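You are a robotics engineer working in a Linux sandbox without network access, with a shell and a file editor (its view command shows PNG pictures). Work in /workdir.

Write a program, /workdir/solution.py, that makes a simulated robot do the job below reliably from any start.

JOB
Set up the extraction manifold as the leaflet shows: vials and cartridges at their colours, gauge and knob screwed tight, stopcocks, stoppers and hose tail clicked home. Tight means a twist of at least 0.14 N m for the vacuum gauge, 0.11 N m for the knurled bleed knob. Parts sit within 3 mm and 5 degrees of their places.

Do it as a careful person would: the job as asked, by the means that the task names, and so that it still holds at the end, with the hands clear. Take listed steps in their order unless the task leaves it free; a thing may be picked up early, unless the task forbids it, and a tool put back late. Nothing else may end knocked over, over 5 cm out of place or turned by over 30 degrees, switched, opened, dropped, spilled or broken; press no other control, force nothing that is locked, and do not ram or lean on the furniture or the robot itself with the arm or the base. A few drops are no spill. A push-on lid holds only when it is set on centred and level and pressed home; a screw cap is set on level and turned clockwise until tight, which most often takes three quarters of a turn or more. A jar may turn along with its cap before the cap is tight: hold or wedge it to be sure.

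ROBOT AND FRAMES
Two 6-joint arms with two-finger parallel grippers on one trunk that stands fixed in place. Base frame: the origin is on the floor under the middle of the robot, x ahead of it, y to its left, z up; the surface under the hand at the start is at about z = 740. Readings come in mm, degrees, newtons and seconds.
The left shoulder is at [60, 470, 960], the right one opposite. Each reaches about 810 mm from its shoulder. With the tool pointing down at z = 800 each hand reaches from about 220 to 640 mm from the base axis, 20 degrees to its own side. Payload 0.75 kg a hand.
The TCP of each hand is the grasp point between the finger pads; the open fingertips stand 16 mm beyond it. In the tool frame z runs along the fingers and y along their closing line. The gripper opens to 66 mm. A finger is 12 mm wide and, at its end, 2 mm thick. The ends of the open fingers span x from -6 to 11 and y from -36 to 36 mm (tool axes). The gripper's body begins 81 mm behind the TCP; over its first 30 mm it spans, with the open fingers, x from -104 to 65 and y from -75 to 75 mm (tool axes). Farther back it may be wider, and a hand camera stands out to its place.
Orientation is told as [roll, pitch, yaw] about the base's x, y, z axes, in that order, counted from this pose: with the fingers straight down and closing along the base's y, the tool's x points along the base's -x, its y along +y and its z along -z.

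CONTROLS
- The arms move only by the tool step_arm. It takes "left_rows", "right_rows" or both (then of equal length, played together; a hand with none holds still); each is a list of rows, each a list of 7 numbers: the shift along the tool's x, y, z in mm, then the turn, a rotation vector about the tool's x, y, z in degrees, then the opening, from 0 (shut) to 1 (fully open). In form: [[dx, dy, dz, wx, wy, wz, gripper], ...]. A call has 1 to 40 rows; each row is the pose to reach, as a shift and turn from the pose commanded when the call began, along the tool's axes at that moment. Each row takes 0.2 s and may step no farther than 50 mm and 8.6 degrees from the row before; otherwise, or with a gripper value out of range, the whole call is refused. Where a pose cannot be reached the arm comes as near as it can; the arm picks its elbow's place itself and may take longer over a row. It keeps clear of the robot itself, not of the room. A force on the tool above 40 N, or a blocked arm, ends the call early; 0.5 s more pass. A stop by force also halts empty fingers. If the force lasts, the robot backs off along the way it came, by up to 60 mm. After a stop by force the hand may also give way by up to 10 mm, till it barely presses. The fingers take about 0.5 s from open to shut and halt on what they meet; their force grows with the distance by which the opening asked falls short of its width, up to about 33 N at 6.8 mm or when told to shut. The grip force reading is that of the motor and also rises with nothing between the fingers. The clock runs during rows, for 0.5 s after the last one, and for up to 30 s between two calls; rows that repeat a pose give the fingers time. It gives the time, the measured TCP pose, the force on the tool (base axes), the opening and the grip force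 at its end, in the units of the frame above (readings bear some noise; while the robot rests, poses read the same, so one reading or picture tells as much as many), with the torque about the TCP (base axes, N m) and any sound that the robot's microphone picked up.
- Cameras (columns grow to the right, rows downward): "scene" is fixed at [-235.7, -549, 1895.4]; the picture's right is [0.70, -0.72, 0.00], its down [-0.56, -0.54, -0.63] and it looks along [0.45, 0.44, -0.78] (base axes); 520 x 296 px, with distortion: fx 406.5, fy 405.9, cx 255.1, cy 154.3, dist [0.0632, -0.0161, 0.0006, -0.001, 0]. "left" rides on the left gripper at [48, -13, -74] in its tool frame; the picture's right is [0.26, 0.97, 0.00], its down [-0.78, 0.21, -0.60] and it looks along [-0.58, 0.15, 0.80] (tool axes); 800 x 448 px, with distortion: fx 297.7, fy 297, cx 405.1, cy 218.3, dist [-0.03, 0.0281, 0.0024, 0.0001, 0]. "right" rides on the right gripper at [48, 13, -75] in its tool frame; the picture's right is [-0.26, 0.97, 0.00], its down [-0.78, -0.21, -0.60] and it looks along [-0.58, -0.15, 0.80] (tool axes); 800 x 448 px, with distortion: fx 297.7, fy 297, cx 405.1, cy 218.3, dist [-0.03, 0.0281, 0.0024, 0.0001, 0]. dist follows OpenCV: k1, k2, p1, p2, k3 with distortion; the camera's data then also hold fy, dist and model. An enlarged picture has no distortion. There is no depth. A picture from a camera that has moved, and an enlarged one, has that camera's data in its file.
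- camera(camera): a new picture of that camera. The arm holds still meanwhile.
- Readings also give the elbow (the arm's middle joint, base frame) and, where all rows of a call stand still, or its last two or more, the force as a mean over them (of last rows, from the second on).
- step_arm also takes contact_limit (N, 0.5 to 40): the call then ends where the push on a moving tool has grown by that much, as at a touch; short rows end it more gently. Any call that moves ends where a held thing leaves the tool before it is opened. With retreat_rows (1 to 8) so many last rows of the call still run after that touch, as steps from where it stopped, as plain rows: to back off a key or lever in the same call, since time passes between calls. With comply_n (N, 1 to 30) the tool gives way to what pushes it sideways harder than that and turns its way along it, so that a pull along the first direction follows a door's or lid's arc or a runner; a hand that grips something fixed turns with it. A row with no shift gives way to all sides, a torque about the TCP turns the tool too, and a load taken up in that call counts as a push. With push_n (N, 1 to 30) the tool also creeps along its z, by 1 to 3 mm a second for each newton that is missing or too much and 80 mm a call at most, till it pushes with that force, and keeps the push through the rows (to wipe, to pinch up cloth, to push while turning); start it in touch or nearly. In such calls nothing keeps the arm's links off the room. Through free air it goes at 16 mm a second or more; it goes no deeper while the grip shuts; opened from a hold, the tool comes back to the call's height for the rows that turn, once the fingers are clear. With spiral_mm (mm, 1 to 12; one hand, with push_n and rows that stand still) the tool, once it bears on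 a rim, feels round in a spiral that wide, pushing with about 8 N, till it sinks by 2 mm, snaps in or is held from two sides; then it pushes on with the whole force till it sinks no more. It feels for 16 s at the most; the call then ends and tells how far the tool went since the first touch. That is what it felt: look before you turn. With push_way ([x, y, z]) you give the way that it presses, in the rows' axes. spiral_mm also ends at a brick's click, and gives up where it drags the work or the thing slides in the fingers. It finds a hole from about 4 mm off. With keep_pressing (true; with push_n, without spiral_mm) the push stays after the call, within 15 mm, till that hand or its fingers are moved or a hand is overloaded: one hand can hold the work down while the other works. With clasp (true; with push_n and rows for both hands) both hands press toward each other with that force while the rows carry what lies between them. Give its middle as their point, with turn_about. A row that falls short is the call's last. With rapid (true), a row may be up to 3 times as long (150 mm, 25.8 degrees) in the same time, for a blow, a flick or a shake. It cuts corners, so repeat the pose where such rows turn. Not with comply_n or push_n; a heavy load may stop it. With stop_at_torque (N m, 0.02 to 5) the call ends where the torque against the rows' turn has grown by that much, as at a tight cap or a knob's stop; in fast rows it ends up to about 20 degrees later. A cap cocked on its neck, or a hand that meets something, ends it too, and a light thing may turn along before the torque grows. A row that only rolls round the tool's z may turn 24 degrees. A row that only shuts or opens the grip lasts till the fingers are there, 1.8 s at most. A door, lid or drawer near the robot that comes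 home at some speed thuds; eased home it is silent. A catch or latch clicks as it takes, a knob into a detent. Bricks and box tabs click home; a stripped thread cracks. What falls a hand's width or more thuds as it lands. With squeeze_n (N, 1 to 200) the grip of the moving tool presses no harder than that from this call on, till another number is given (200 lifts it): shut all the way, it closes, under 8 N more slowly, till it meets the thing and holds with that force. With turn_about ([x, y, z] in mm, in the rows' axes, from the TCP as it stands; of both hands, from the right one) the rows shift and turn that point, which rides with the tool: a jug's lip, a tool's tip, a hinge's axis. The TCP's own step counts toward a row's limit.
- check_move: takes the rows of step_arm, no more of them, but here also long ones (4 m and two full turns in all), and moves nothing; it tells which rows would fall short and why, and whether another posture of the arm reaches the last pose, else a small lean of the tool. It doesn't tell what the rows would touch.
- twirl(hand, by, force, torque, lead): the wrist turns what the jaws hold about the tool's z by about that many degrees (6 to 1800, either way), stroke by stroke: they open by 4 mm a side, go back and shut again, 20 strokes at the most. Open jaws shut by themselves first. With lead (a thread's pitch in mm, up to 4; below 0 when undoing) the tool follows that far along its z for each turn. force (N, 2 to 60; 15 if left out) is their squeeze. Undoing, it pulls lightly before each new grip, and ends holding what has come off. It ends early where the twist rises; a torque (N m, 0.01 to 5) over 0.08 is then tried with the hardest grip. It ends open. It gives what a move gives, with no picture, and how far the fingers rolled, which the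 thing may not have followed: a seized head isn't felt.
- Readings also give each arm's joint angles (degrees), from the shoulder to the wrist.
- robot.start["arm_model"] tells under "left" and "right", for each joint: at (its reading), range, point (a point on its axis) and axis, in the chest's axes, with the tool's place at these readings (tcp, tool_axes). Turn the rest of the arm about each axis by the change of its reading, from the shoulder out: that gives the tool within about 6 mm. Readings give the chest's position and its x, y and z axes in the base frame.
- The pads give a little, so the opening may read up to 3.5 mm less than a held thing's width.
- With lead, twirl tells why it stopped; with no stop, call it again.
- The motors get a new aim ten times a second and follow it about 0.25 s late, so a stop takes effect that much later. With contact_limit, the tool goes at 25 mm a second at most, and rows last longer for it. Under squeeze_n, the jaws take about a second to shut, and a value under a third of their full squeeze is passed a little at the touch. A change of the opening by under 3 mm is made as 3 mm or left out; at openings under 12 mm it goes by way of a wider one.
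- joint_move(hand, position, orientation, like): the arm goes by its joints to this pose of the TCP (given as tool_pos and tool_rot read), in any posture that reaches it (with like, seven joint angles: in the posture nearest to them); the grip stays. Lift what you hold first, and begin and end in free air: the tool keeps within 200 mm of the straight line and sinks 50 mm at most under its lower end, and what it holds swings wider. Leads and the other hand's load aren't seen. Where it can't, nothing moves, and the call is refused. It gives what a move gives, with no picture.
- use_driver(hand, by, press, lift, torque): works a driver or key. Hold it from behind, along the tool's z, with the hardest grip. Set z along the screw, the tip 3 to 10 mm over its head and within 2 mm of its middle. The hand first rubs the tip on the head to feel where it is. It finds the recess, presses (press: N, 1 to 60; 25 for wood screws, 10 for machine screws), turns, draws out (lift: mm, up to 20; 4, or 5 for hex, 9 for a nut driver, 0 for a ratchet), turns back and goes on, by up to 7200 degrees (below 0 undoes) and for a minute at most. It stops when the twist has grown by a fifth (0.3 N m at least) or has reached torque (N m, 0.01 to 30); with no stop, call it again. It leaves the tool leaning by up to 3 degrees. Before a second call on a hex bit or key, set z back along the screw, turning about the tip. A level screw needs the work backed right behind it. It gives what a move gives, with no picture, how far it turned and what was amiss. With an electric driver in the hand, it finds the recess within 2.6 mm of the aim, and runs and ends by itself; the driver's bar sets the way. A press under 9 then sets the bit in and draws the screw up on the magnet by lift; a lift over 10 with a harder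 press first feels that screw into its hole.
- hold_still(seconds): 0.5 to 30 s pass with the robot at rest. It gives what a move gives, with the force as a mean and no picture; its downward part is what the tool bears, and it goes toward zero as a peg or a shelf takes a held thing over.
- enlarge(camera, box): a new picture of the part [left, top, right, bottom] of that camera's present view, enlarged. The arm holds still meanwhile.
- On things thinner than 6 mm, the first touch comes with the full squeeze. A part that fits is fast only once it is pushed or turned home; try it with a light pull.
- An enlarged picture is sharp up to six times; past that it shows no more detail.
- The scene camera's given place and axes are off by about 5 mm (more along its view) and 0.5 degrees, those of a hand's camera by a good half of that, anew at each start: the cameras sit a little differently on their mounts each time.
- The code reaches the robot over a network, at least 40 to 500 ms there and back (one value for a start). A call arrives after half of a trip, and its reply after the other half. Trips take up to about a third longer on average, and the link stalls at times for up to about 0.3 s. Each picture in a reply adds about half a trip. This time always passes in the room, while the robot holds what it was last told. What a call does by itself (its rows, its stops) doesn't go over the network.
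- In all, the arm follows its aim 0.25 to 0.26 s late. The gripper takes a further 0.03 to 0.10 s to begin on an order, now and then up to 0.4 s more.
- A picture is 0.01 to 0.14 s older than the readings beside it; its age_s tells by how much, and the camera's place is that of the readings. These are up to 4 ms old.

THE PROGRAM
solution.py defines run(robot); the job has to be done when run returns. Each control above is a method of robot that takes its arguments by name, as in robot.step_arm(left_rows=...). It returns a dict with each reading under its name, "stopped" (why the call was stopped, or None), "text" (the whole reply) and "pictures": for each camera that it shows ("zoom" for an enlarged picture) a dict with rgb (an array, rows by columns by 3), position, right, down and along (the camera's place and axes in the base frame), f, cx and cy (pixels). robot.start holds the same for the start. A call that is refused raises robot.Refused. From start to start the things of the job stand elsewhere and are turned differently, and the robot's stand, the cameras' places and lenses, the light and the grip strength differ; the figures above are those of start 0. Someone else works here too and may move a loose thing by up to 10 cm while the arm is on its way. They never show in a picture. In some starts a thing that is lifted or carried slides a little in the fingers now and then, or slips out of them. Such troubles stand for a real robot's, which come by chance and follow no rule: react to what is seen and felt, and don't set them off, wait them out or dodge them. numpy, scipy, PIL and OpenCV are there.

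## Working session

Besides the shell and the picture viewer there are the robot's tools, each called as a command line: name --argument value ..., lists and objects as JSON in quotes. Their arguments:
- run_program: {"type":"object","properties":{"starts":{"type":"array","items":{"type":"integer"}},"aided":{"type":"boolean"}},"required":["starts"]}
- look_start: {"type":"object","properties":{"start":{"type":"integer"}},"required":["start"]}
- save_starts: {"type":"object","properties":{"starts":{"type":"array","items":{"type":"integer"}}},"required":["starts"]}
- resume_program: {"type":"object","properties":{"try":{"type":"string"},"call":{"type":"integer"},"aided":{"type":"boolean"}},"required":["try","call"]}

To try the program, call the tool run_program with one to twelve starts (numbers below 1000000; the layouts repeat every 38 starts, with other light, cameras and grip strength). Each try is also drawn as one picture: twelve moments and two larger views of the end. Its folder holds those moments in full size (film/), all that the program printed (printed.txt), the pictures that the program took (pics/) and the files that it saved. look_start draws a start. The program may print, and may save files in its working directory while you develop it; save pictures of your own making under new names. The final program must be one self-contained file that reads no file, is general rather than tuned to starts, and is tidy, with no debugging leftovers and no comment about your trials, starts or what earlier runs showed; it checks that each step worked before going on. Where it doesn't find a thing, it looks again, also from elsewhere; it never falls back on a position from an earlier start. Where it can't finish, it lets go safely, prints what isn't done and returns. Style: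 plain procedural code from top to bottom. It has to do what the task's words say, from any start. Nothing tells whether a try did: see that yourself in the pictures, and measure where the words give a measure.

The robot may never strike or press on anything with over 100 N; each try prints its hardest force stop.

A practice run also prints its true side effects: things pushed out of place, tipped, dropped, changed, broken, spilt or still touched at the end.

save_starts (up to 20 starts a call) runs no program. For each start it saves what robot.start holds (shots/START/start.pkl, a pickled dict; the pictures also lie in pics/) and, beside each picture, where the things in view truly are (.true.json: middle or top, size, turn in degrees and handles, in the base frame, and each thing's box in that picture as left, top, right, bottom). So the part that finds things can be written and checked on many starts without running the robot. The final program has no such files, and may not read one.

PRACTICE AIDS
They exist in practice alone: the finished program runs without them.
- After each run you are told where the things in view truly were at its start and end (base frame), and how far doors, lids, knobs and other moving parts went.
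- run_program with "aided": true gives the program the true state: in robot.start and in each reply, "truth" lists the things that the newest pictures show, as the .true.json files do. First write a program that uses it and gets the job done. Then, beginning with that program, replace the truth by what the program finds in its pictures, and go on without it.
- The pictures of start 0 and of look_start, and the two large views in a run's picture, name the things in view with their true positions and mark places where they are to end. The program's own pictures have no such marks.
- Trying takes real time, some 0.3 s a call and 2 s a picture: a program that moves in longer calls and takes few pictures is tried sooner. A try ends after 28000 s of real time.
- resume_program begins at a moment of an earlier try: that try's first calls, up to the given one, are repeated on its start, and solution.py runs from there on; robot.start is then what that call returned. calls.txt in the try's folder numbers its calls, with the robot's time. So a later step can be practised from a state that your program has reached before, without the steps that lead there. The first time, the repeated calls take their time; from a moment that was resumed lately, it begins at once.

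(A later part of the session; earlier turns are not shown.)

View /workdir/runs/038_start173/film.png

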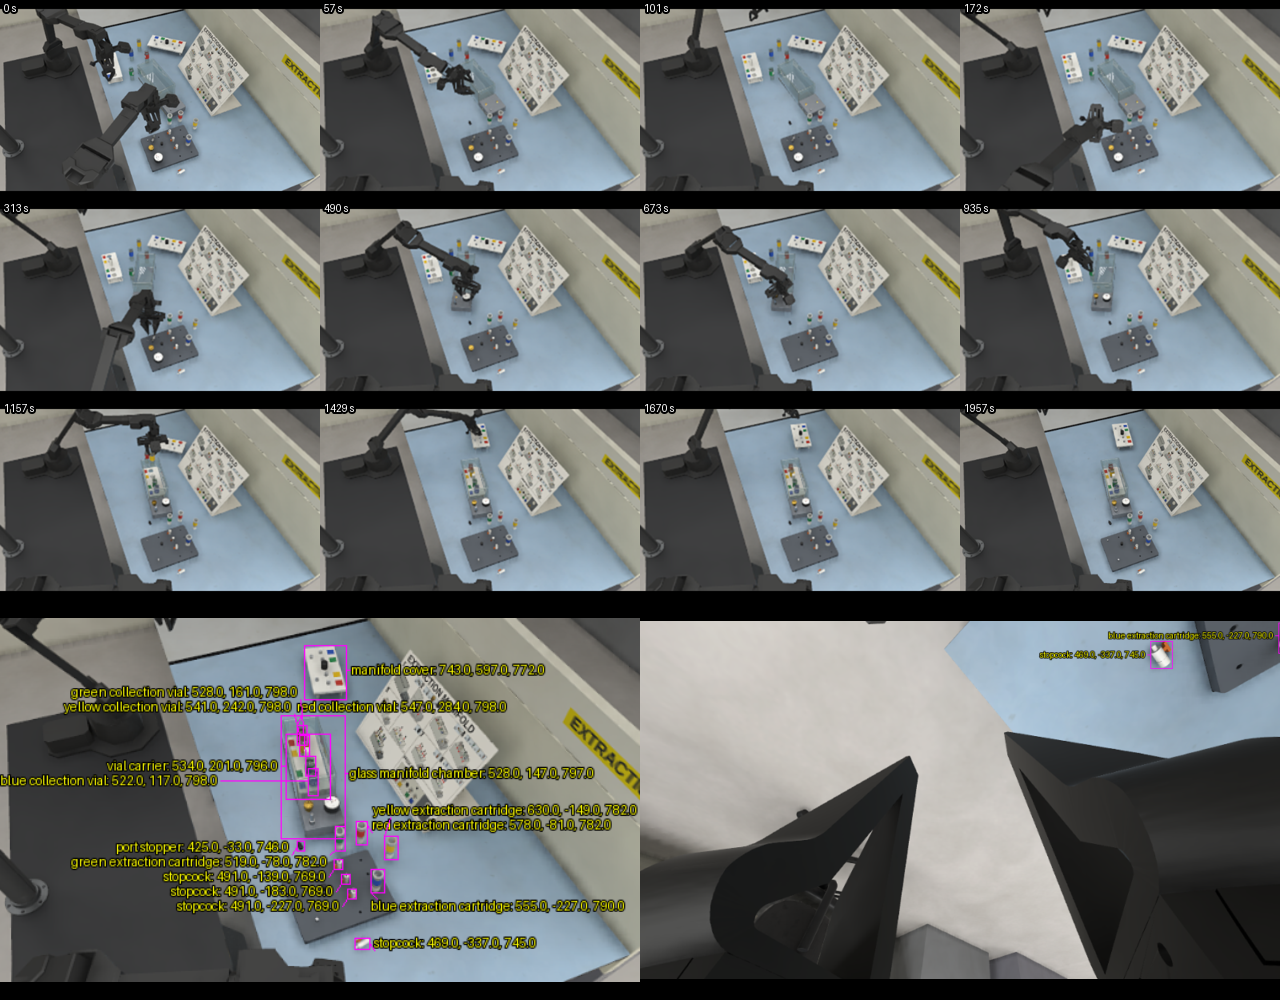

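```bash
cd /workdir; ls; wc -l src/*; ls runs 2>/dev/null | tail -20
```

```text
cal1.pkl
notes.txt
pics
runs
shots
solution.py
src
start0
tools
v
    15 src/00_head.py
   162 src/10_maths.py
   158 src/20_shapes.py
   247 src/30_views.py
   103 src/40_calib.py
   237 src/50_find.py
   187 src/60_move.py
   183 src/65_room.py
   261 src/70_survey.py
   167 src/72_parts.py
   271 src/75_grips.py
   501 src/80_handle.py
   104 src/85_slide.py
   383 src/90_job.py
  2979 total
W_start33
W_start34
W_start35
W_start36
W_start4
W_start40
W_start5
W_start6
W_start62
W_start64
W_start7
W_start76
W_start77
W_start79
W_start8
W_start81
W_start83
W_start84
W_start88
W_start9
```

```bash
cd /workdir; cat src/60_move.py src/65_room.py
```

```text
# ------------------------------------------------------------------ driving the arms

JOINT_LOW = np.array([-100, -95, 10, -165, 16, -168]) * DEG
JOINT_HIGH = np.array([100, 65.5, 170, 165, 120, 168]) * DEG
SAG = np.array([0, -.2, -.1, -.7, -.27, -1]) * DEG          # per N m of weight
FRICTION = np.array([.17, .55, .15, .12, .22, .18]) * DEG   # how far a joint trails its aim
LOAD_FRICTION = np.array([0, .09, .1, 0, 0, 0]) * DEG
GIVE = np.array([.35, .32, .11, 1., .35, 2.]) * DEG         # per N m that the tool exerts


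def call(control, **arguments):
    try:
        reply = getattr(S.robot, control)(**arguments)
    except S.robot.Refused as refusal:
        raise Trouble(f"{control} was refused: {refusal}")
    take_readings(reply)
    S.heard += str(reply.get("heard") or "")
    for hand, held in S.held.items():
        if held:
            held.thing.T = tool(hand) @ held.grip
    return reply


def take_readings(reply):
    for hand in HANDS:
        S.q[hand], S.width[hand] = joint_reading(reply, hand), float(reply[hand + "_width"])


def tool(hand):
    return true_tool(hand, S.q[hand])


def joints_for(hand, T):
    """What the joints must read for the tool to be truly at T; NaN where out of reach."""
    q = backward(hand, T)
    return q - joint_errors(hand, q - S.errors[hand][:6])


def leeway(q):
    """How far (radians) the joints are from their limits and from a stretched elbow; below 0 if out of reach."""
    return np.nan_to_num(np.minimum(q - JOINT_LOW, JOINT_HIGH - q).min(-1), nan=-1.)


def lag(hand, q):
    """By how much the aim leads each joint against its weight, and by how much more to make it move."""
    torque, load = weight_torque(hand, q), S.load[hand] * 9.81 * down_torque(hand, q)
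    trim = S.trim[hand]
    return SAG * torque - GIVE * load + trim.mean(0), FRICTION + LOAD_FRICTION * abs(torque + load) + (trim[1] - trim[0]) / 2


def down_torque(hand, q, point=np.zeros(3)):
    """The joints' torques (N m) for one newton downward at a point of the tool."""
    points, axes, T = chain(hand, q)
    return .001 * np.cross(apply(T, point)[..., None, :] - points, axes)[..., 2]


def rows_for(hand, aims):
    """The rows of one call for as many of the aims as fit into it, and the aim of each row."""
    origin, last, played, rows = forward(hand, S.aim[hand]), S.aim[hand], [], [np.zeros(6)]
    for aim in aims:
        step = (gap(origin, forward(hand, aim)) - rows[-1]) / [49, 49, 49, 8.4 * DEG, 8.4 * DEG, 8.4 * DEG]
        parts = np.linspace(last, aim, 2 + int(max(norm(step[:3]), norm(step[3:])) * 1.02))[1:]
        if played and (len(rows) + len(parts) > 41 or norm(rows[-1][3:]) > 110 * DEG):
            break
        rows += list(gap(origin, forward(hand, parts)))
        played.append(len(parts))
        last = aim
    return np.array(rows[1:]) / [1, 1, 1, DEG, DEG, DEG], played


def send(hand, aims, openings=None, **options):
    """Plays aims for the joints, as a rule one a row, in as many calls as it takes."""
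    openings = np.broadcast_to(S.opening[hand] if openings is None else openings, len(aims))
    while True:
        rows, played = rows_for(hand, aims)
        done = len(played)
        rows = np.c_[rows, np.repeat(np.clip(openings[:done] / FULL_OPENING, 0, 1), played)]
        reply = call("step_arm", **{hand + "_rows": rows.round(4).tolist()}, **options)
        S.aim[hand], S.opening[hand] = aims[done - 1], float(openings[done - 1])
        if "out of reach" in reply["text"]:
            reply["stopped"] = reply["stopped"] or "out of reach"
        if reply["stopped"]:
            S.aim[hand], S.adrift[hand] = S.q[hand] + lag(hand, S.q[hand])[0], True
        aims, openings = aims[done:], openings[done:]
        if reply["stopped"] or len(aims) == 0:
            return reply


def in_steps(hand, waypoints, stride, twist):
    """Joint angles along waypoints, so that no step is longer than stride (mm) or turns more than twist (degrees)."""
    dense = np.vstack([np.linspace(a, b, 24, endpoint=False) for a, b in zip(waypoints[:-1], waypoints[1:])] + [waypoints[-1]])
    T = forward(hand, dense)
    steps = gap(T[:-1], T[1:])
    length = np.max([norm(steps[:, :3]) / stride, norm(steps[:, 3:]) / DEG / twist, abs(np.diff(dense, axis=0)).max(1) / DEG / twist / 1.2], 0)
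    way = np.r_[0, np.cumsum(length + 1e-9)]
    marks = [0.]
    while marks[-1] < way[-1]:
        marks.append(marks[-1] + min(1., .3 + .35 * (len(marks) - 1), .2 + .45 * (way[-1] - marks[-1])))
    marks = np.array(marks[1:]) * way[-1] / marks[-1]
    return np.stack([np.interp(marks, way, dense[:, j]) for j in range(6)], 1)


def headings(start, path):
    """For each step of a path, which way each joint has lately had to move: -1, 0 or 1."""
    way, idle, ways = np.zeros(6), np.zeros(6), []
    for q in path:
        moves = abs(q - start) > FRICTION / 8
        way, start, idle = np.where(moves, np.sign(q - start), way), np.where(moves, q, start), np.where(moves, 0, idle + 1)
        ways.append(way * (idle < 5))  # a joint that is led for long creeps after its aim
    return np.array(ways)


def follow(hand, waypoints, stride=42., twist=7., dwell=2, opening=None, learn=True, relax=True, push=0.):
    """Takes the joints through waypoints, leading each by its lag, and leaves them at rest in the last."""
    path = in_steps(hand, np.vstack([S.q[hand], waypoints]), stride, twist)
    way = headings(S.q[hand], path)
    sag, friction = lag(hand, path)
    aims = path + sag + way * friction + push * GIVE * down_torque(hand, path)
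    aims = np.vstack([aims] + [aims[-1]] * dwell + [path[-1] + sag[-1]] * relax)
    openings = np.where(np.arange(len(aims)) < len(path) / 2, S.opening[hand], opening or S.opening[hand])
    reply = send(hand, aims, openings)
    if learn and dwell > 1 and not reply["stopped"]:
        short = np.clip(path[-1] - S.q[hand], -FRICTION, FRICTION) * (way[-1] == [[-1], [1]])
        S.trim[hand] = np.clip(S.trim[hand] + .7 * short, -2 * FRICTION, 2 * FRICTION)
    return reply


def line_to(hand, T):
    """Waypoints that take the tool to T in a straight line."""
    way = gap(tool(hand), T)
    shares = np.linspace(0, 1, 2 + int(max(norm(way[:3]) / 12, norm(way[3:]) / (8 * DEG))))[1:]
    q = joints_for(hand, tool(hand) @ nudge(shares[:, None] * way))
    if not np.isfinite(q).all() or abs(np.diff(np.vstack([S.q[hand], q]), axis=0)).max() > 60 * DEG:
        raise Trouble(f"the {hand} arm cannot go straight there")
    return q


def glide(hand, T, stride=10., **options):
    reply = follow(hand, line_to(hand, T), stride, 4., **options)
    if reply["stopped"]:
        raise Trouble(f"the {hand} hand was stopped: {reply['stopped']}")
    return reply


def resync(hand):
    """After a stop, gives the arm an absolute aim again, where it stands in free air."""
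    if not S.adrift[hand]:
        return
    S.aim[hand], S.adrift[hand] = S.q[hand] + lag(hand, S.q[hand])[0], False
    T = forward(hand, S.aim[hand])
    angles = Rotation.from_matrix(T[:3, :3] @ TOOL_DOWN).as_euler("xyz", degrees=True)
    try:
        call("joint_move", hand=hand, position=T[:3, 3].tolist(), orientation=angles.tolist(),
             like=np.insert(S.aim[hand] / joint_signs(hand), 2, 0).tolist())
    except Trouble:
        pass


def arrive(hand, T, points, near_enough):
    """Goes to T, and corrects the joints till some points of the tool are where they should be."""
    for attempt in range(4):
        glide(hand, T, dwell=3)
        miss = apply(T, points) - apply(tool(hand), points)
        note("  arrive", miss[norm(miss * [1, 1, .4]).argmax()])
        if norm(miss * [1, 1, .4]).max() < near_enough * (1 + .25 * attempt):
            break


def bear_down(hand, T, force, point):
    """Aims the tool at T, and beyond that by as much as makes a point of it press straight down with this force."""
    q, lower = joints_for(hand, np.array([T, shift(0, 0, -1) @ T]))
    if not np.isfinite(q + lower).all():
        raise Trouble(f"the {hand} arm cannot reach there")
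    sag, friction = lag(hand, q)
    aim = q + sag + np.tanh((lower - q) / (.02 * DEG)) * friction + force * GIVE * down_torque(hand, q, point)
    return send(hand, np.array([(S.aim[hand] + aim) / 2, aim, aim, aim]))


def ease(hand):
    """Lets the arm stand without pushing."""
    return send(hand, [S.q[hand] + lag(hand, S.q[hand])[0]] * 2)


def set_fingers(hand, opening, **options):
    return send(hand, [S.aim[hand]], opening, **options)


# ------------------------------------------------------------------ keeping clear

FAR, TIP_BALLS = 60., 64
HAND_BODY = np.array([*[(x, y, -97, 17) for x in (-14, 18) for y in range(-60, 61, 20)],
                      *[(x, y, z, 19) for x in (-45, -68, -91) for y in (-10, 10) for z in (-100, -130)],
                      (48, -13, -82, 17), (48, 13, -82, 17), (30, 0, -110, 22),
                      (0, 0, -130, 42), (0, 0, -165, 42), (0, 0, -200, 38)], float)
STAND = Record(T=np.eye(4), shape=[block(600, 1400, 772, 838, (-116, 0)), block(600, 1400, 0, 772, (-150, 0)),
                                   *[block(300, 200, 835, 915, (10, y)) for y in (-470, 470)],
                                   *[drum(None, (70, 915), (70, 1000), at=(60, y)) for y in (-470, 470)]])
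WALL = Record(T=np.eye(4), shape=[block(200, 3000, 0, 1300, (980, 0))])


@lru_cache(64)
def hand_balls(width):
    """Balls (x, y, z, radius) that cover the gripper, in the tool's frame."""
    balls = []
    for z in (16.5, 11, 4, -4, -13, -24, -36, -46, -57, -68, -79):
        x0, x1, y0, y1 = (np.interp(-z, [-16.5, 38, 46, 57, 68, 80], sizes) for sizes in (
            [-2.7, -21.3, -24, -26, -28, -28], [7.2, 18, 26, 34, 28, 26], [0, 5, 6, 6, 6, 6], [1.7, 25.7, 28, 31, 33, 33]))
        section = lattice(x1 - x0, y1 - y0, 3 if z > -10 else 4, 2, ((x0 + x1) / 2, (width + y0 + y1) / 2))
        balls += [(x, side * y, z, 0) for x, y in section for side in (-1, 1)]
    return np.vstack([balls, HAND_BODY])


def thing_balls(thing):
    """Balls that cover a thing, in its own frame."""
    balls = []
    for p in thing.shape:
        if p.solid and p.round:
            radius = min(p.half[0], p.half[2] + 3)
            rim = CIRCLE[::6] * (p.half[0] - radius) if p.half[0] > radius + 1 else np.zeros((1, 2))
            balls += [(*(p.middle[:2] + at), z, radius) for at in rim for z in np.linspace(p.low, p.high, 2 + int(p.half[2] / 8))]
        elif p.solid:
            outline = lattice(*2 * p.half[:2], *(2 + p.half[:2] // 8).astype(int), p.middle[:2], rim=True)
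            balls += [(*at, z, 0) for at in outline for z in (p.low, p.high)]
    return np.array(balls)


def distance_to(thing, X):
    """Signed distance from points (n x 3) to a thing."""
    X = apply(inv(thing.T), X).astype(np.float32)
    least = np.full(len(X), 1e3, np.float32)
    for p in thing.shape:
        if p.solid:
            x, y, z = abs(X - p.middle.astype(np.float32)).T
            if p.round:
                flat = np.hypot(x, y) - p.half[0]
            else:
                x, y = x - p.half[0], y - p.half[1]
                flat = np.hypot(x.clip(0), y.clip(0)) + np.maximum(x, y).clip(None, 0)
            z = z - p.half[2]
            least = np.minimum(least, np.hypot(flat.clip(0), z.clip(0)) + np.maximum(flat, z).clip(None, 0))
    return least


def corners(thing):
    return apply(thing.T, np.vstack([p.points[::3] for p in thing.shape]))


def bounds(thing):
    least, most = np.min([p.least for p in thing.shape], 0), np.max([p.most for p in thing.shape], 0)
    middle, half = apply(thing.T, (least + most) / 2), abs(thing.T[:3, :3]) @ (most - least) / 2
    return middle - half, middle + half


def clearance(X, radii, things, floor=TABLE):
    """For each set of balls (n x m x 3), its least distance from the things and the table, up to FAR."""
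    radii = np.broadcast_to(np.float32(radii), X.shape[1])
    X = np.ascontiguousarray(np.moveaxis(X, 2, 0), np.float32)
    lowest, highest = (X - radii).min(2).T, (X + radii).max(2).T
    least = np.minimum(lowest[:, 2] - floor, FAR)
    for thing in things:
        low, high = np.float32(bounds(thing))
        sets = np.flatnonzero(np.maximum(low - highest, lowest - high).max(1) < least)
        Y = X[:, sets]
        apart = (abs(Y - (low + high)[:, None, None] / 2) - (high - low)[:, None, None] / 2).max(0) - radii
        near = apart < least[sets, None]
        if near.any():
            apart[~near] = FAR
            apart[near] = distance_to(thing, Y[:, near].T) - radii[near.nonzero()[1]]
            least[sets] = np.minimum(least[sets], apart.min(1))
    return least


def obstacles(*but):
    held = [h.thing for h in S.held.values() if h]
    return [t for t in [STAND, WALL, *S.unknown, *S.things] if not any(t is b for b in [*but, *held])]


def arm_balls(hand, q, width=None, laden=True):
    """Balls that cover the forearm, the hand and what it holds: their middles (n x m x 3) and radii."""
    balls = hand_balls(S.width[hand] if width is None else width)
    held = S.held[hand]
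    if held and laden:
        own = thing_balls(held.thing)
        balls = np.vstack([balls, np.c_[apply(held.grip, own[:, :3]), own[:, 3]]])
    points, _, T = chain(hand, q + joint_errors(hand, q))
    share = np.linspace(0, .85, 6)[:, None]
    forearm = points[:, 2:3] * (1 - share) + points[:, 3:4] * share
    return np.concatenate([apply(T, balls[:, :3]), forearm], 1), np.r_[balls[:, 3], np.full(6, 36.)]


def room_at(hand, q, but=(), width=None, laden=True, split=False):
    """How much room the arm has at each of the joint angles q (n x 6); if split, the fingertips and the rest."""
    X, radii = arm_balls(hand, q, width, laden)
    things = obstacles(*but)
    tips, room = clearance(X[:, :TIP_BALLS], 0, things), clearance(X[:, TIP_BALLS:], radii[TIP_BALLS:], things)
    X, radii = X[:, ::4], radii[::4]
    points = chain(hand, q)[0]
    upper, offset = (points[:, 2] - points[:, 1])[:, None], X[:, :-2] - points[:, 1:2]
    share = np.clip(dot(offset, upper) / dot(upper, upper), 0, 1)[..., None]
    room = np.minimum(room, (norm(offset - share * upper) - radii[:-2]).min(1) - 45)
    Y, others = arm_balls(OTHER[hand], S.q[OTHER[hand]][None])
    Y, others = Y[0, ::5], others[::5]
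    if not split and (np.maximum(Y.min(0) - X.max((0, 1)), X.min((0, 1)) - Y.max(0)) < 200).all():
        apart = np.sqrt(np.maximum(dot(X, X)[..., None] + dot(Y, Y) - 2 * X @ Y.T, 0)) - radii[:, None] - others
        room = np.minimum(room, apart.min((1, 2)) - 40)
    return (tips, room) if split else np.minimum(tips, room)


def raised(hand, q, height):
    """Joint angles with the tool up to so much higher, drawn in toward the shoulder where it must be."""
    T = forward(hand, q)
    inward = unit((SHOULDER[hand] - T[:3, 3]) * [1, 1, 0])
    for up, back in ((1, 0), (1, .3), (1, .6), (.6, .6), (.3, .6)):
        higher = backward(hand, shift(*height * (up * EZ + back * inward)) @ T)
        if leeway(higher) > 0:
            return higher
    return q


def find_way(hand, goal, width, margin):
    """Waypoints through free air from where the arm is to the goal, or None."""
    start = S.q[hand]
    ends = room_at(hand, np.array([start, goal]), width=width)
    tips = true_tool(hand, np.array([start, goal]))[:, :3, 3]
    cruising = TABLE + (0 if S.held[hand] else 130)  # an empty hand passes over all that may have been moved

    def free(a, b):
        q = np.linspace(a, b, 3 + int(abs(b - a) @ [20, 20, 16, 9, 9, 5]))
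        path = true_tool(hand, q)[:, None, :3, 3]
        if (path[:, 0, 2] < np.minimum(cruising, (tips[:, 2] - 20 + norm((path - tips)[..., :2])).min(1))).any():
            return False
        return (room_at(hand, q, width=width) >= np.minimum(margin, (ends - 2.5 + .2 * norm(path - tips)).min(1))).all()

    if free(start, goal):
        return [goal]
    for height in (50, 110, 180, 260):
        first, last = raised(hand, start, height), raised(hand, goal, height)
        for way in ([start, first, goal], [start, last, goal], [start, first, last, goal]):
            if all(free(a, b) for a, b in zip(way[:-1], way[1:])):
                return way[1:]
    trees = [[[start]], [[goal]]]
    for turn_number in range(400):
        tree, other = trees[turn_number % 2], trees[1 - turn_number % 2]
        lure = np.clip((start + goal) / 2 + S.random.normal(size=6) * [.5, .5, .4, .5, .5, .9] - [0, .3, 0, 0, 0, 0], JOINT_LOW, JOINT_HIGH)
        branch = min(tree, key=lambda b: norm(b[-1] - lure))
        step = branch[-1] + (lure - branch[-1]) * min(1, S.random.uniform(.15, .8) / norm(lure - branch[-1]))
        if free(branch[-1], step):
            tree.append(branch + [step])
            meeting = min(other, key=lambda b: norm(b[-1] - step))
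            if free(step, meeting[-1]):
                way = tree[-1] + meeting[::-1]
                return (way[::-1] if turn_number % 2 else way)[1:]
    return None


def travel(hand, goal, opening=None, **pace):
    if leeway(goal) < -4 * DEG:
        raise Trouble(f"out of the {hand} arm's reach")
    resync(hand)
    for margin in (22, 12, 5):
        way = find_way(hand, goal, max(S.width[hand], opening or 0), margin)
        if way:
            break
    else:
        raise Trouble(f"no free way for the {hand} arm")
    reply = follow(hand, np.array(way), opening=opening, **pace)
    if reply["stopped"]:
        raise Trouble(f"the {hand} arm was stopped on its way: {reply['stopped']}")
```

```bash
cd /workdir; cat src/90_job.py
```

```text
# ------------------------------------------------------------------ when things go otherwise

def seek_nearby(view, plate):
    """Seeks a plate round its last place and makes sure of it in a closer view; tells whether it was found."""
    on_chamber = plate.kind in SEAT_HEIGHTS and within(known("chamber")[0], plate.T[:2, 3], 40)
    for height in [TABLE + SEAT_HEIGHTS[plate.kind], TABLE] if on_chamber else [TABLE]:
        fit = seek_plate(plate.kind, view, plate.T[:2, 3] + [[-150], [150]], height)
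        if fit:
            T = level(*fit.T[:2, 3], height, yaw_of(fit.T))
            for closer in close_views(apply(T @ inv(plate.T), middle_of(plate)), 1, 1.3, S.things, (220, 280)):
                fit = fit_plate([closer], plate, T, 10)
                if fit.there:
                    move_plate(plate, fit.T)
                    plate.stay = Record(height=height)
                    return True
    return False


def relocate(plate):
    """Finds a plate anew near where it was; tells whether it has moved."""
    before = plate.T
    for attempt in range(6):
        point = middle_of(plate) + np.r_[S.random.normal(0, 15 * attempt, 2), 0]
        for view in close_views(point, 1, 1, S.things, (250 + 25 * attempt, 330 + 25 * attempt), 15):
            if refit_plate([view], plate, 10 if plate.kind == "chamber" else 3) or refit_plate([view], plate, 16) or seek_nearby(view, plate):
                return norm(gap(before, plate.T) * [1, 1, 1, 100, 100, 100]) > 4
    raise Trouble(f"the {plate.kind} is nowhere to be seen")


def pin_down(hand, chamber):
    """Measures the chamber's pose from three sides, since one view may take the inner edge of a glass wall for the outer."""
    for _ in range(3):
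        views = overlook(hand, [apply(chamber.T, [x, 0, 0])[:2] for x in (70, 10, 40)])
        if views and refit_plate(views, chamber, 10):
            return
        relocate(chamber)


def plate_under(thing):
    kinds = ["chamber"] if thing.kind in PLATES else PLATES
    under = [t for t in S.things if t.kind in kinds and t.T[2, 3] < thing.T[2, 3] - 2 and within(t, thing.T[:2, 3], 0)]
    return max(under, key=lambda t: t.T[2, 3], default=None)


def look_again(thing, with_plate):
    """Looks closely where a thing should be, and seeks it if it isn't there; if asked, at the plate under it first."""
    plate = plate_under(thing)
    if plate and with_plate:
        relocate(plate)
    if thing.kind in PLATES:
        relocate(thing)
        return
    fit = inspect(thing.kind, middle_of(thing), True, thing)
    if not fit and plate and not with_plate and relocate(plate):
        fit = inspect(thing.kind, middle_of(thing), True, thing)
    if fit:
        take_fit(thing, fit)
        thing.sure = True
    else:
        S.things = [t for t in S.things if t is not thing]
        search(middle_of(thing))


def dropped_into(place, thing):
    """The pose that a thing takes when it settles in a place that it is nearly in."""
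    seat = pose_at(place)
    return pose(swing(thing.T[:3, 2], seat[:3, 2]) @ thing.T[:3, :3], seat[:3, 3])


def lay(hand, place):
    """Lets go of the held thing, which has been put in its place."""
    thing = S.held[hand].thing
    let_go(hand)
    thing.tried, thing.handle_seen, thing.tamped = [], False, 0
    thing.T, thing.mode, thing.sure = dropped_into(place, thing), place.mode, False
    if thing.kind in PLATES:
        thing.T, thing.stay = pose_at(place), Record(height=TABLE + SEAT_HEIGHTS[thing.kind] * bool(place.plate))


def any_stance(hand, place):
    """Places over the same spot for the held thing as it sits in a hand that points downward."""
    held, floor = S.held[hand], TABLE + TRAY_TOP * within(known("tray")[0], pose_at(place)[:2, 3], 0)
    for tilt in (0, 25, -25):
        R = pose(about(2, S.random.uniform(-1.5, 1.5)) @ about(1, tilt * DEG) @ TOOL_DOWN)
        lowest = apply(R @ held.grip, np.vstack([p.points for p in held.thing.shape]))[:, 2].min()
        fall = max(0, lowest + 2 - apply(R, hand_balls(FULL_OPENING)[:, :3])[:, 2].min())
        middle = apply(R @ held.grip, EZ * HEIGHT[held.thing.kind] / 2)
        yield place_on(None, shift(*pose_at(place)[:2, 3] - middle[:2], floor + fall - lowest) @ R @ held.grip, 0, cost=15 + fall)


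def set_aside(hand):
    """Puts the held thing down wherever the hand can."""
    thing = S.held[hand].thing
    if thing.kind in PLATES:
        places = [place_on(None, thing.origin, 0)]
    else:
        spots = free_spots(thing, 40)
        places = free_holes(thing) + spots + [place for spot in spots[::4] for place in any_stance(hand, spot)]
    place = min(places, key=lambda p: rate_turns(hand, p)[1].min() + p.cost)
    put(hand, place)
    lay(hand, place)


def withdraw(hand):
    """Backs a hand out of whatever it may be touching."""
    ease(hand)
    held = S.held[hand]
    if held and not gripping(hand, held.radius):
        S.held[hand], S.load[hand] = None, 0.
        if norm((held.thing.T - pose_at(held.place))[:3, 3]) < 15:
            held.thing.T = dropped_into(held.place, held.thing)
    if not S.held[hand] and S.opening[hand] == 0:
        set_fingers(hand, min(FULL_OPENING, S.width[hand] + 14))
    ways = np.array([shift(0, 0, 20) @ tool(hand), tool(hand) @ shift(0, 0, -30)][:1 if S.held[hand] else 2])
    q = joints_for(hand, ways)
    q = q[leeway(q) > -3 * DEG]
    if len(q) and room_at(hand, S.q[hand][None])[0] < 15:
        follow(hand, q[room_at(hand, q).argmax()][None], 7, learn=False)
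    resync(hand)


def back_off():
    for hand in HANDS:
        if not parked(hand):
            withdraw(hand)


def take_stock():
    """Empties the hands, and looks for the things whose places are in doubt."""
    for hand in HANDS:
        if S.held[hand]:
            set_aside(hand)
    for thing in [t for t in S.things if t.doubted]:
        thing.doubted = False
        look_again(thing, True)


# ------------------------------------------------------------------ the job

SEAT_HEIGHTS = {"carrier": 8., "cover": 91.}
CARRIER_FLOOR = 4.
SNAP_FORCES = (14, 19, 23, 27)


def seats():
    """For each step of the leaflet, the kinds of things that it takes and their places."""
    chamber, carrier, cover = (known(kind)[0] for kind in ("chamber", "carrier", "cover"))
    return [[("hose tail", place_on(chamber, shift(*STUDS["hose tail"], BLOCK_TOP), 9.6))],
            [(kind, place_on(chamber, shift(*STUDS[kind], BLOCK_TOP + thread.turns * thread.pitch), 10.9 - thread.turns * thread.pitch, 22))
             for kind, thread in THREADS.items()],
            [("carrier", place_on(chamber, shift(0, 0, SEAT_HEIGHTS["carrier"]), RIM - SEAT_HEIGHTS["carrier"], 128))],
            [(colour + " vial", place_on(carrier, shift(*at, CARRIER_FLOOR), CARRIER_TOP - CARRIER_FLOOR, 122)) for colour, at in PORTS.items()],
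            [("cover", place_on(chamber, shift(0, 0, SEAT_HEIGHTS["cover"]), RIM - SEAT_HEIGHTS["cover"], 44))],
            [("stopper", place_on(cover, shift(*at, PORT_TOP - 8), 8)) for at in SPARE_PORTS],
            [("stopcock", place_on(cover, shift(*at, PORT_TOP - 8), 8)) for at in PORTS.values()],
            [(colour + " cartridge", place_on(cover, shift(*at, PORT_TOP + 20), 10)) for colour, at in PORTS.items()]]


def in_place(thing, goal):
    off = gap(pose_at(goal), thing.T)
    note("  off", thing.kind, off * [1, 1, 1, 57, 57, 57])
    if thing.turned > 90 * DEG:
        return norm(off[:2]) < 9 and thing.T[2, 2] > .9
    if thing.kind in THREADS:
        off[2] -= np.clip(off[2], goal.sunk - 10.9, 0)
    if thing.kind in SNAPPING:
        off[2] -= np.clip(off[2], 0, 1.5)
    if thing.kind == "hose tail":  # it can stand no nearer than 11 mm beside its stud
        return norm(off[:2]) < 8 and abs(off[2]) < 3 and norm(off[3:5]) < 14 * DEG
    if thing.kind == "cover":  # it can't lie level at this height but with its plug in the chamber
        return norm(off[:2]) < 7 and abs(off[2]) < 3 and norm(off[3:5]) < 1.5 * DEG and abs(off[5]) < 4 * DEG
    near, level_enough = (1.9, 2 * DEG) if thing.kind == "carrier" else (2.6, 6 * DEG)
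    facing = thing.kind not in KEYED or abs(off[5]) < min(level_enough, 3.5 * DEG)
    return norm(off[:2]) < near and abs(off[2]) < 3 and norm(off[3:5]) < level_enough and facing


def next_thing(kind, goal):
    """The thing of this kind to go on with: one that is already at the goal or on its way, else the handiest."""
    if not any(not t.home for t in known(kind)):
        search()
    loose = [t for t in known(kind) if not t.home]
    if not loose:
        raise Trouble(f"no {kind} is to be found")
    return min(loose, key=lambda t: (norm(t.T[:3, 3] - pose_at(goal)[:3, 3]) > 15, len(t.tried), -t.T[2, 2] // .5))


def carry(thing, goal):
    """Takes a thing one move nearer to its goal, or a part out of its way; tells whether it is now there."""
    kind, move = thing.kind, plan(thing, goal, (0, 1))
    if not move:
        thing.tried.append((None, np.eye(4)))
        other = in_the_way(thing)
        if other:
            carry(other, spare_place(other, thing))
            return False
        move = plan(thing, goal, (2.5,))
    thing.doubted = True
    if not move:
        if lies_loose(thing):
            shove(thing)
        raise Trouble(f"there is no grip for the {kind}")
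    hand, final = move.hand, move.place is goal and not goal.mode
    if kind in PLATES:
        if thing.stay.height == TABLE:
            thing.origin = thing.T
        pin_down(hand, goal.plate)
    take(thing, move)
    put(hand, move.place)
    if final and family(kind) == "cartridge" and last_click() == "pop":
        glide(hand, shift(0, 0, 25) @ tool(hand), 6, learn=False)
        raise Trouble(f"the stopcock under the {kind} has come loose")
    if final and kind in SNAPPING and (kind != "stopcock" or thing.handle_seen):
        press(hand, S.held[hand].grip[:3, 3], SNAP_FORCES)
    lay(hand, move.place)
    thing.fast = final and kind in SNAPPING and last_click() == "snap"
    if not refit(hand, thing) and not thing.fast:
        raise Trouble(f"the {kind} has not stayed where it was put")
    if final and (kind == "carrier" or not in_place(thing, goal)):
        seen = thing.T
        refit_plate([take_view(hand, corners(goal.plate), 1)], goal.plate, 1.5 if kind in PLATES else 3)
        thing.T = seen
        if not in_place(thing, goal) and not thing.fast:
            raise Trouble(f"the {kind} does not sit in its place")
    thing.doubted = False
    return final


def true_up(stopcock, goal):
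    """Turns a stopcock that has clicked home askew, which frees it, and presses it home anew; tells whether it did."""
    fit = not stopcock.handle_seen and inspect("stopcock", middle_of(stopcock), False, stopcock)
    if fit:
        take_fit(stopcock, fit)
    askew = abs(gap(pose_at(goal), stopcock.T)[5]) * stopcock.handle_seen
    note("  yaw", stopcock.handle_seen, gap(pose_at(goal), stopcock.T)[5] / DEG)
    if askew < 3.2 * DEG:
        return False
    grips, S.cramped = grips_for("stopcock"), 1
    hold = (grips.tilt / 45) ** 2 + 8 * (grips.height > SLIGHT_HOLD) + 100 * (abs(grips.tilt) > 70)
    costs = {h: cost + hold[:, None] + staleness(stopcock, h, grips.G) for h, cost in rate_taking(stopcock).items()}
    hand = min(HANDS, key=lambda h: costs[h].min())
    k, a = np.unravel_index(costs[hand].argmin(), grips.cost.shape)
    note("true up", hand, grips.tilt[k], grips.height[k], a * 15, costs[hand][k, a])
    if stopcock.trued == 4 or costs[hand][k, a] > 100:
        print(f"A stopcock stays {askew / DEG:.0f} degrees askew.")
        return False
    stopcock.trued += 1
    grasp(stopcock, Record(hand=hand, G=grips.G[k, a], radius=grips.radius[k], place=goal))
    grip, tried = S.held[hand].grip, stopcock.tried
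    glide(hand, level(*stopcock.T[:3, 3], yaw_of(pose_at(goal))) @ inv(grip), learn=False)
    press(hand, grip[:3, 3], SNAP_FORCES)
    lay(hand, goal)
    stopcock.fast, stopcock.tried = last_click() == "snap", tried
    refit(hand, stopcock)
    return True


def advance(thing, goal):
    """Does the next thing that a part or plate needs; tells whether it is now in its place and fast."""
    kind = thing.kind
    if not thing.fast:
        if kind in RESTS and not thing.sure and (kind == "stopcock" and not thing.handle_seen or thing.T[2, 2] < .9):
            look_again(thing, False)
            return False
        if (thing.tamped == 2 or not in_place(thing, goal)) and not carry(thing, goal):
            return False
    if kind in SNAPPING and not thing.fast:
        if kind == "stopcock" and not thing.handle_seen and not thing.sure:
            return False
        thing.T, thing.tamped = dropped_into(goal, thing), thing.tamped + 1
        tamp(thing)
        thing.fast, thing.handle_seen = last_click() == "snap", False
        if not thing.fast:
            raise Trouble(f"the {kind} has not clicked home")
    if kind == "stopcock" and true_up(thing, goal):
        return False
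    if family(kind) == "cartridge" and last_click() == "pop":
        raise Trouble(f"the stopcock under the {kind} has come loose")
    if kind in THREADS:
        screw(thing)
        relocate(goal.plate)
    return True


def mend_stopcock(upper, goal):
    """Sets the stopcock anew that has come loose under a cartridge, after taking that off."""
    if norm((upper.T - pose_at(goal))[:3, 3]) < 15:
        carry(upper, spare_place(upper))
    stopcock = min(known("stopcock"), key=lambda t: norm((t.T - pose_at(goal))[:3, 3]))
    stopcock.home, stopcock.fast, stopcock.sure, stopcock.handle_seen = None, False, False, False
    deliver("stopcock", place_on(goal.plate, shift(*goal.at[:2, 3], PORT_TOP - 8), 8))
    S.heard = ""


def deliver(kind, goal):
    """Gets a thing of this kind into its place, by as many moves and new attempts as it takes."""
    troubles, S.troubles, S.heard = 0, 0, ""
    for _ in range(50):
        thing = None
        try:
            take_stock()
            thing = next_thing(kind, goal)
            S.tag = kind
            if family(kind) == "cartridge" and last_click() == "pop":
                mend_stopcock(thing, goal)
            if advance(thing, goal):
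                thing.home = goal
                note("DONE", kind)
                return
        except Trouble as trouble:
            note("!!", trouble)
            S.troubles = troubles = troubles + (1 if thing else 3)
            if troubles > 12:
                raise
            print(f"Trying again, since {trouble}.")
            if thing:
                thing.doubted = True
            back_off()
    raise Trouble(f"the {kind} could not be brought to its place")


def fetch_awkward_parts():
    """Brings those parts nearer that would be out of reach behind the finished manifold."""
    manifold = Record(kind="manifold", T=known("chamber")[0].T, shape=MANIFOLD)
    for _ in range(8):
        try:
            take_stock()
            awkward = [t for t in S.things if family(t.kind) in ("stopper", "stopcock", "cartridge") and shut_in(t, manifold)]
            if not awkward:
                return
            thing = min(awkward, key=lambda t: len(t.tried))
            note("awkward", thing.kind, middle_of(thing))
            if thing.sure:
                thing.sure = False
                if not plan(thing, spare_place(thing)):
                    slide_chamber(crowding(thing))
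                carry(thing, spare_place(thing))
            else:
                look_again(thing, False)
        except Trouble:
            note("!!", sys.exc_info()[1])
            back_off()


def far_first(step):
    return sorted(step, key=lambda seat: -min(norm(pose_at(seat[1])[:3, 3] - SHOULDER[hand]) for hand in HANDS))


def clear_hands():
    for hand in HANDS:
        for action in (withdraw, set_aside, let_go, park):
            try:
                if S.held[hand] or action in (withdraw, park):
                    action(hand)
            except Trouble as trouble:
                print(trouble)


def do_steps(undone):
    """Takes the leaflet's steps in their order, and strikes off what is done."""
    steps = seats()
    undone[:] = [kind for step in steps for kind, _ in step]
    fetch_awkward_parts()
    slide_chamber(strain_at(list(STUDS.values()), [EASY_REACH[kind] for kind in STUDS]))
    for step in steps:
        if step[0][0] == "carrier":
            slide_chamber(strain_at(list(PORTS.values()), EASY_REACH["port"]), for_good=True)
        for kind, goal in far_first(step):
            deliver(kind, goal)
            undone.remove(kind)


def run(robot):
    undone = ["all steps"]
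    try:
        begin(robot)
        survey()
        do_steps(undone)
        print("The manifold is set up.")
    except Trouble as trouble:
        print(f"Stopped: {trouble}. Not done: {', '.join(undone)}.")
    clear_hands()
```

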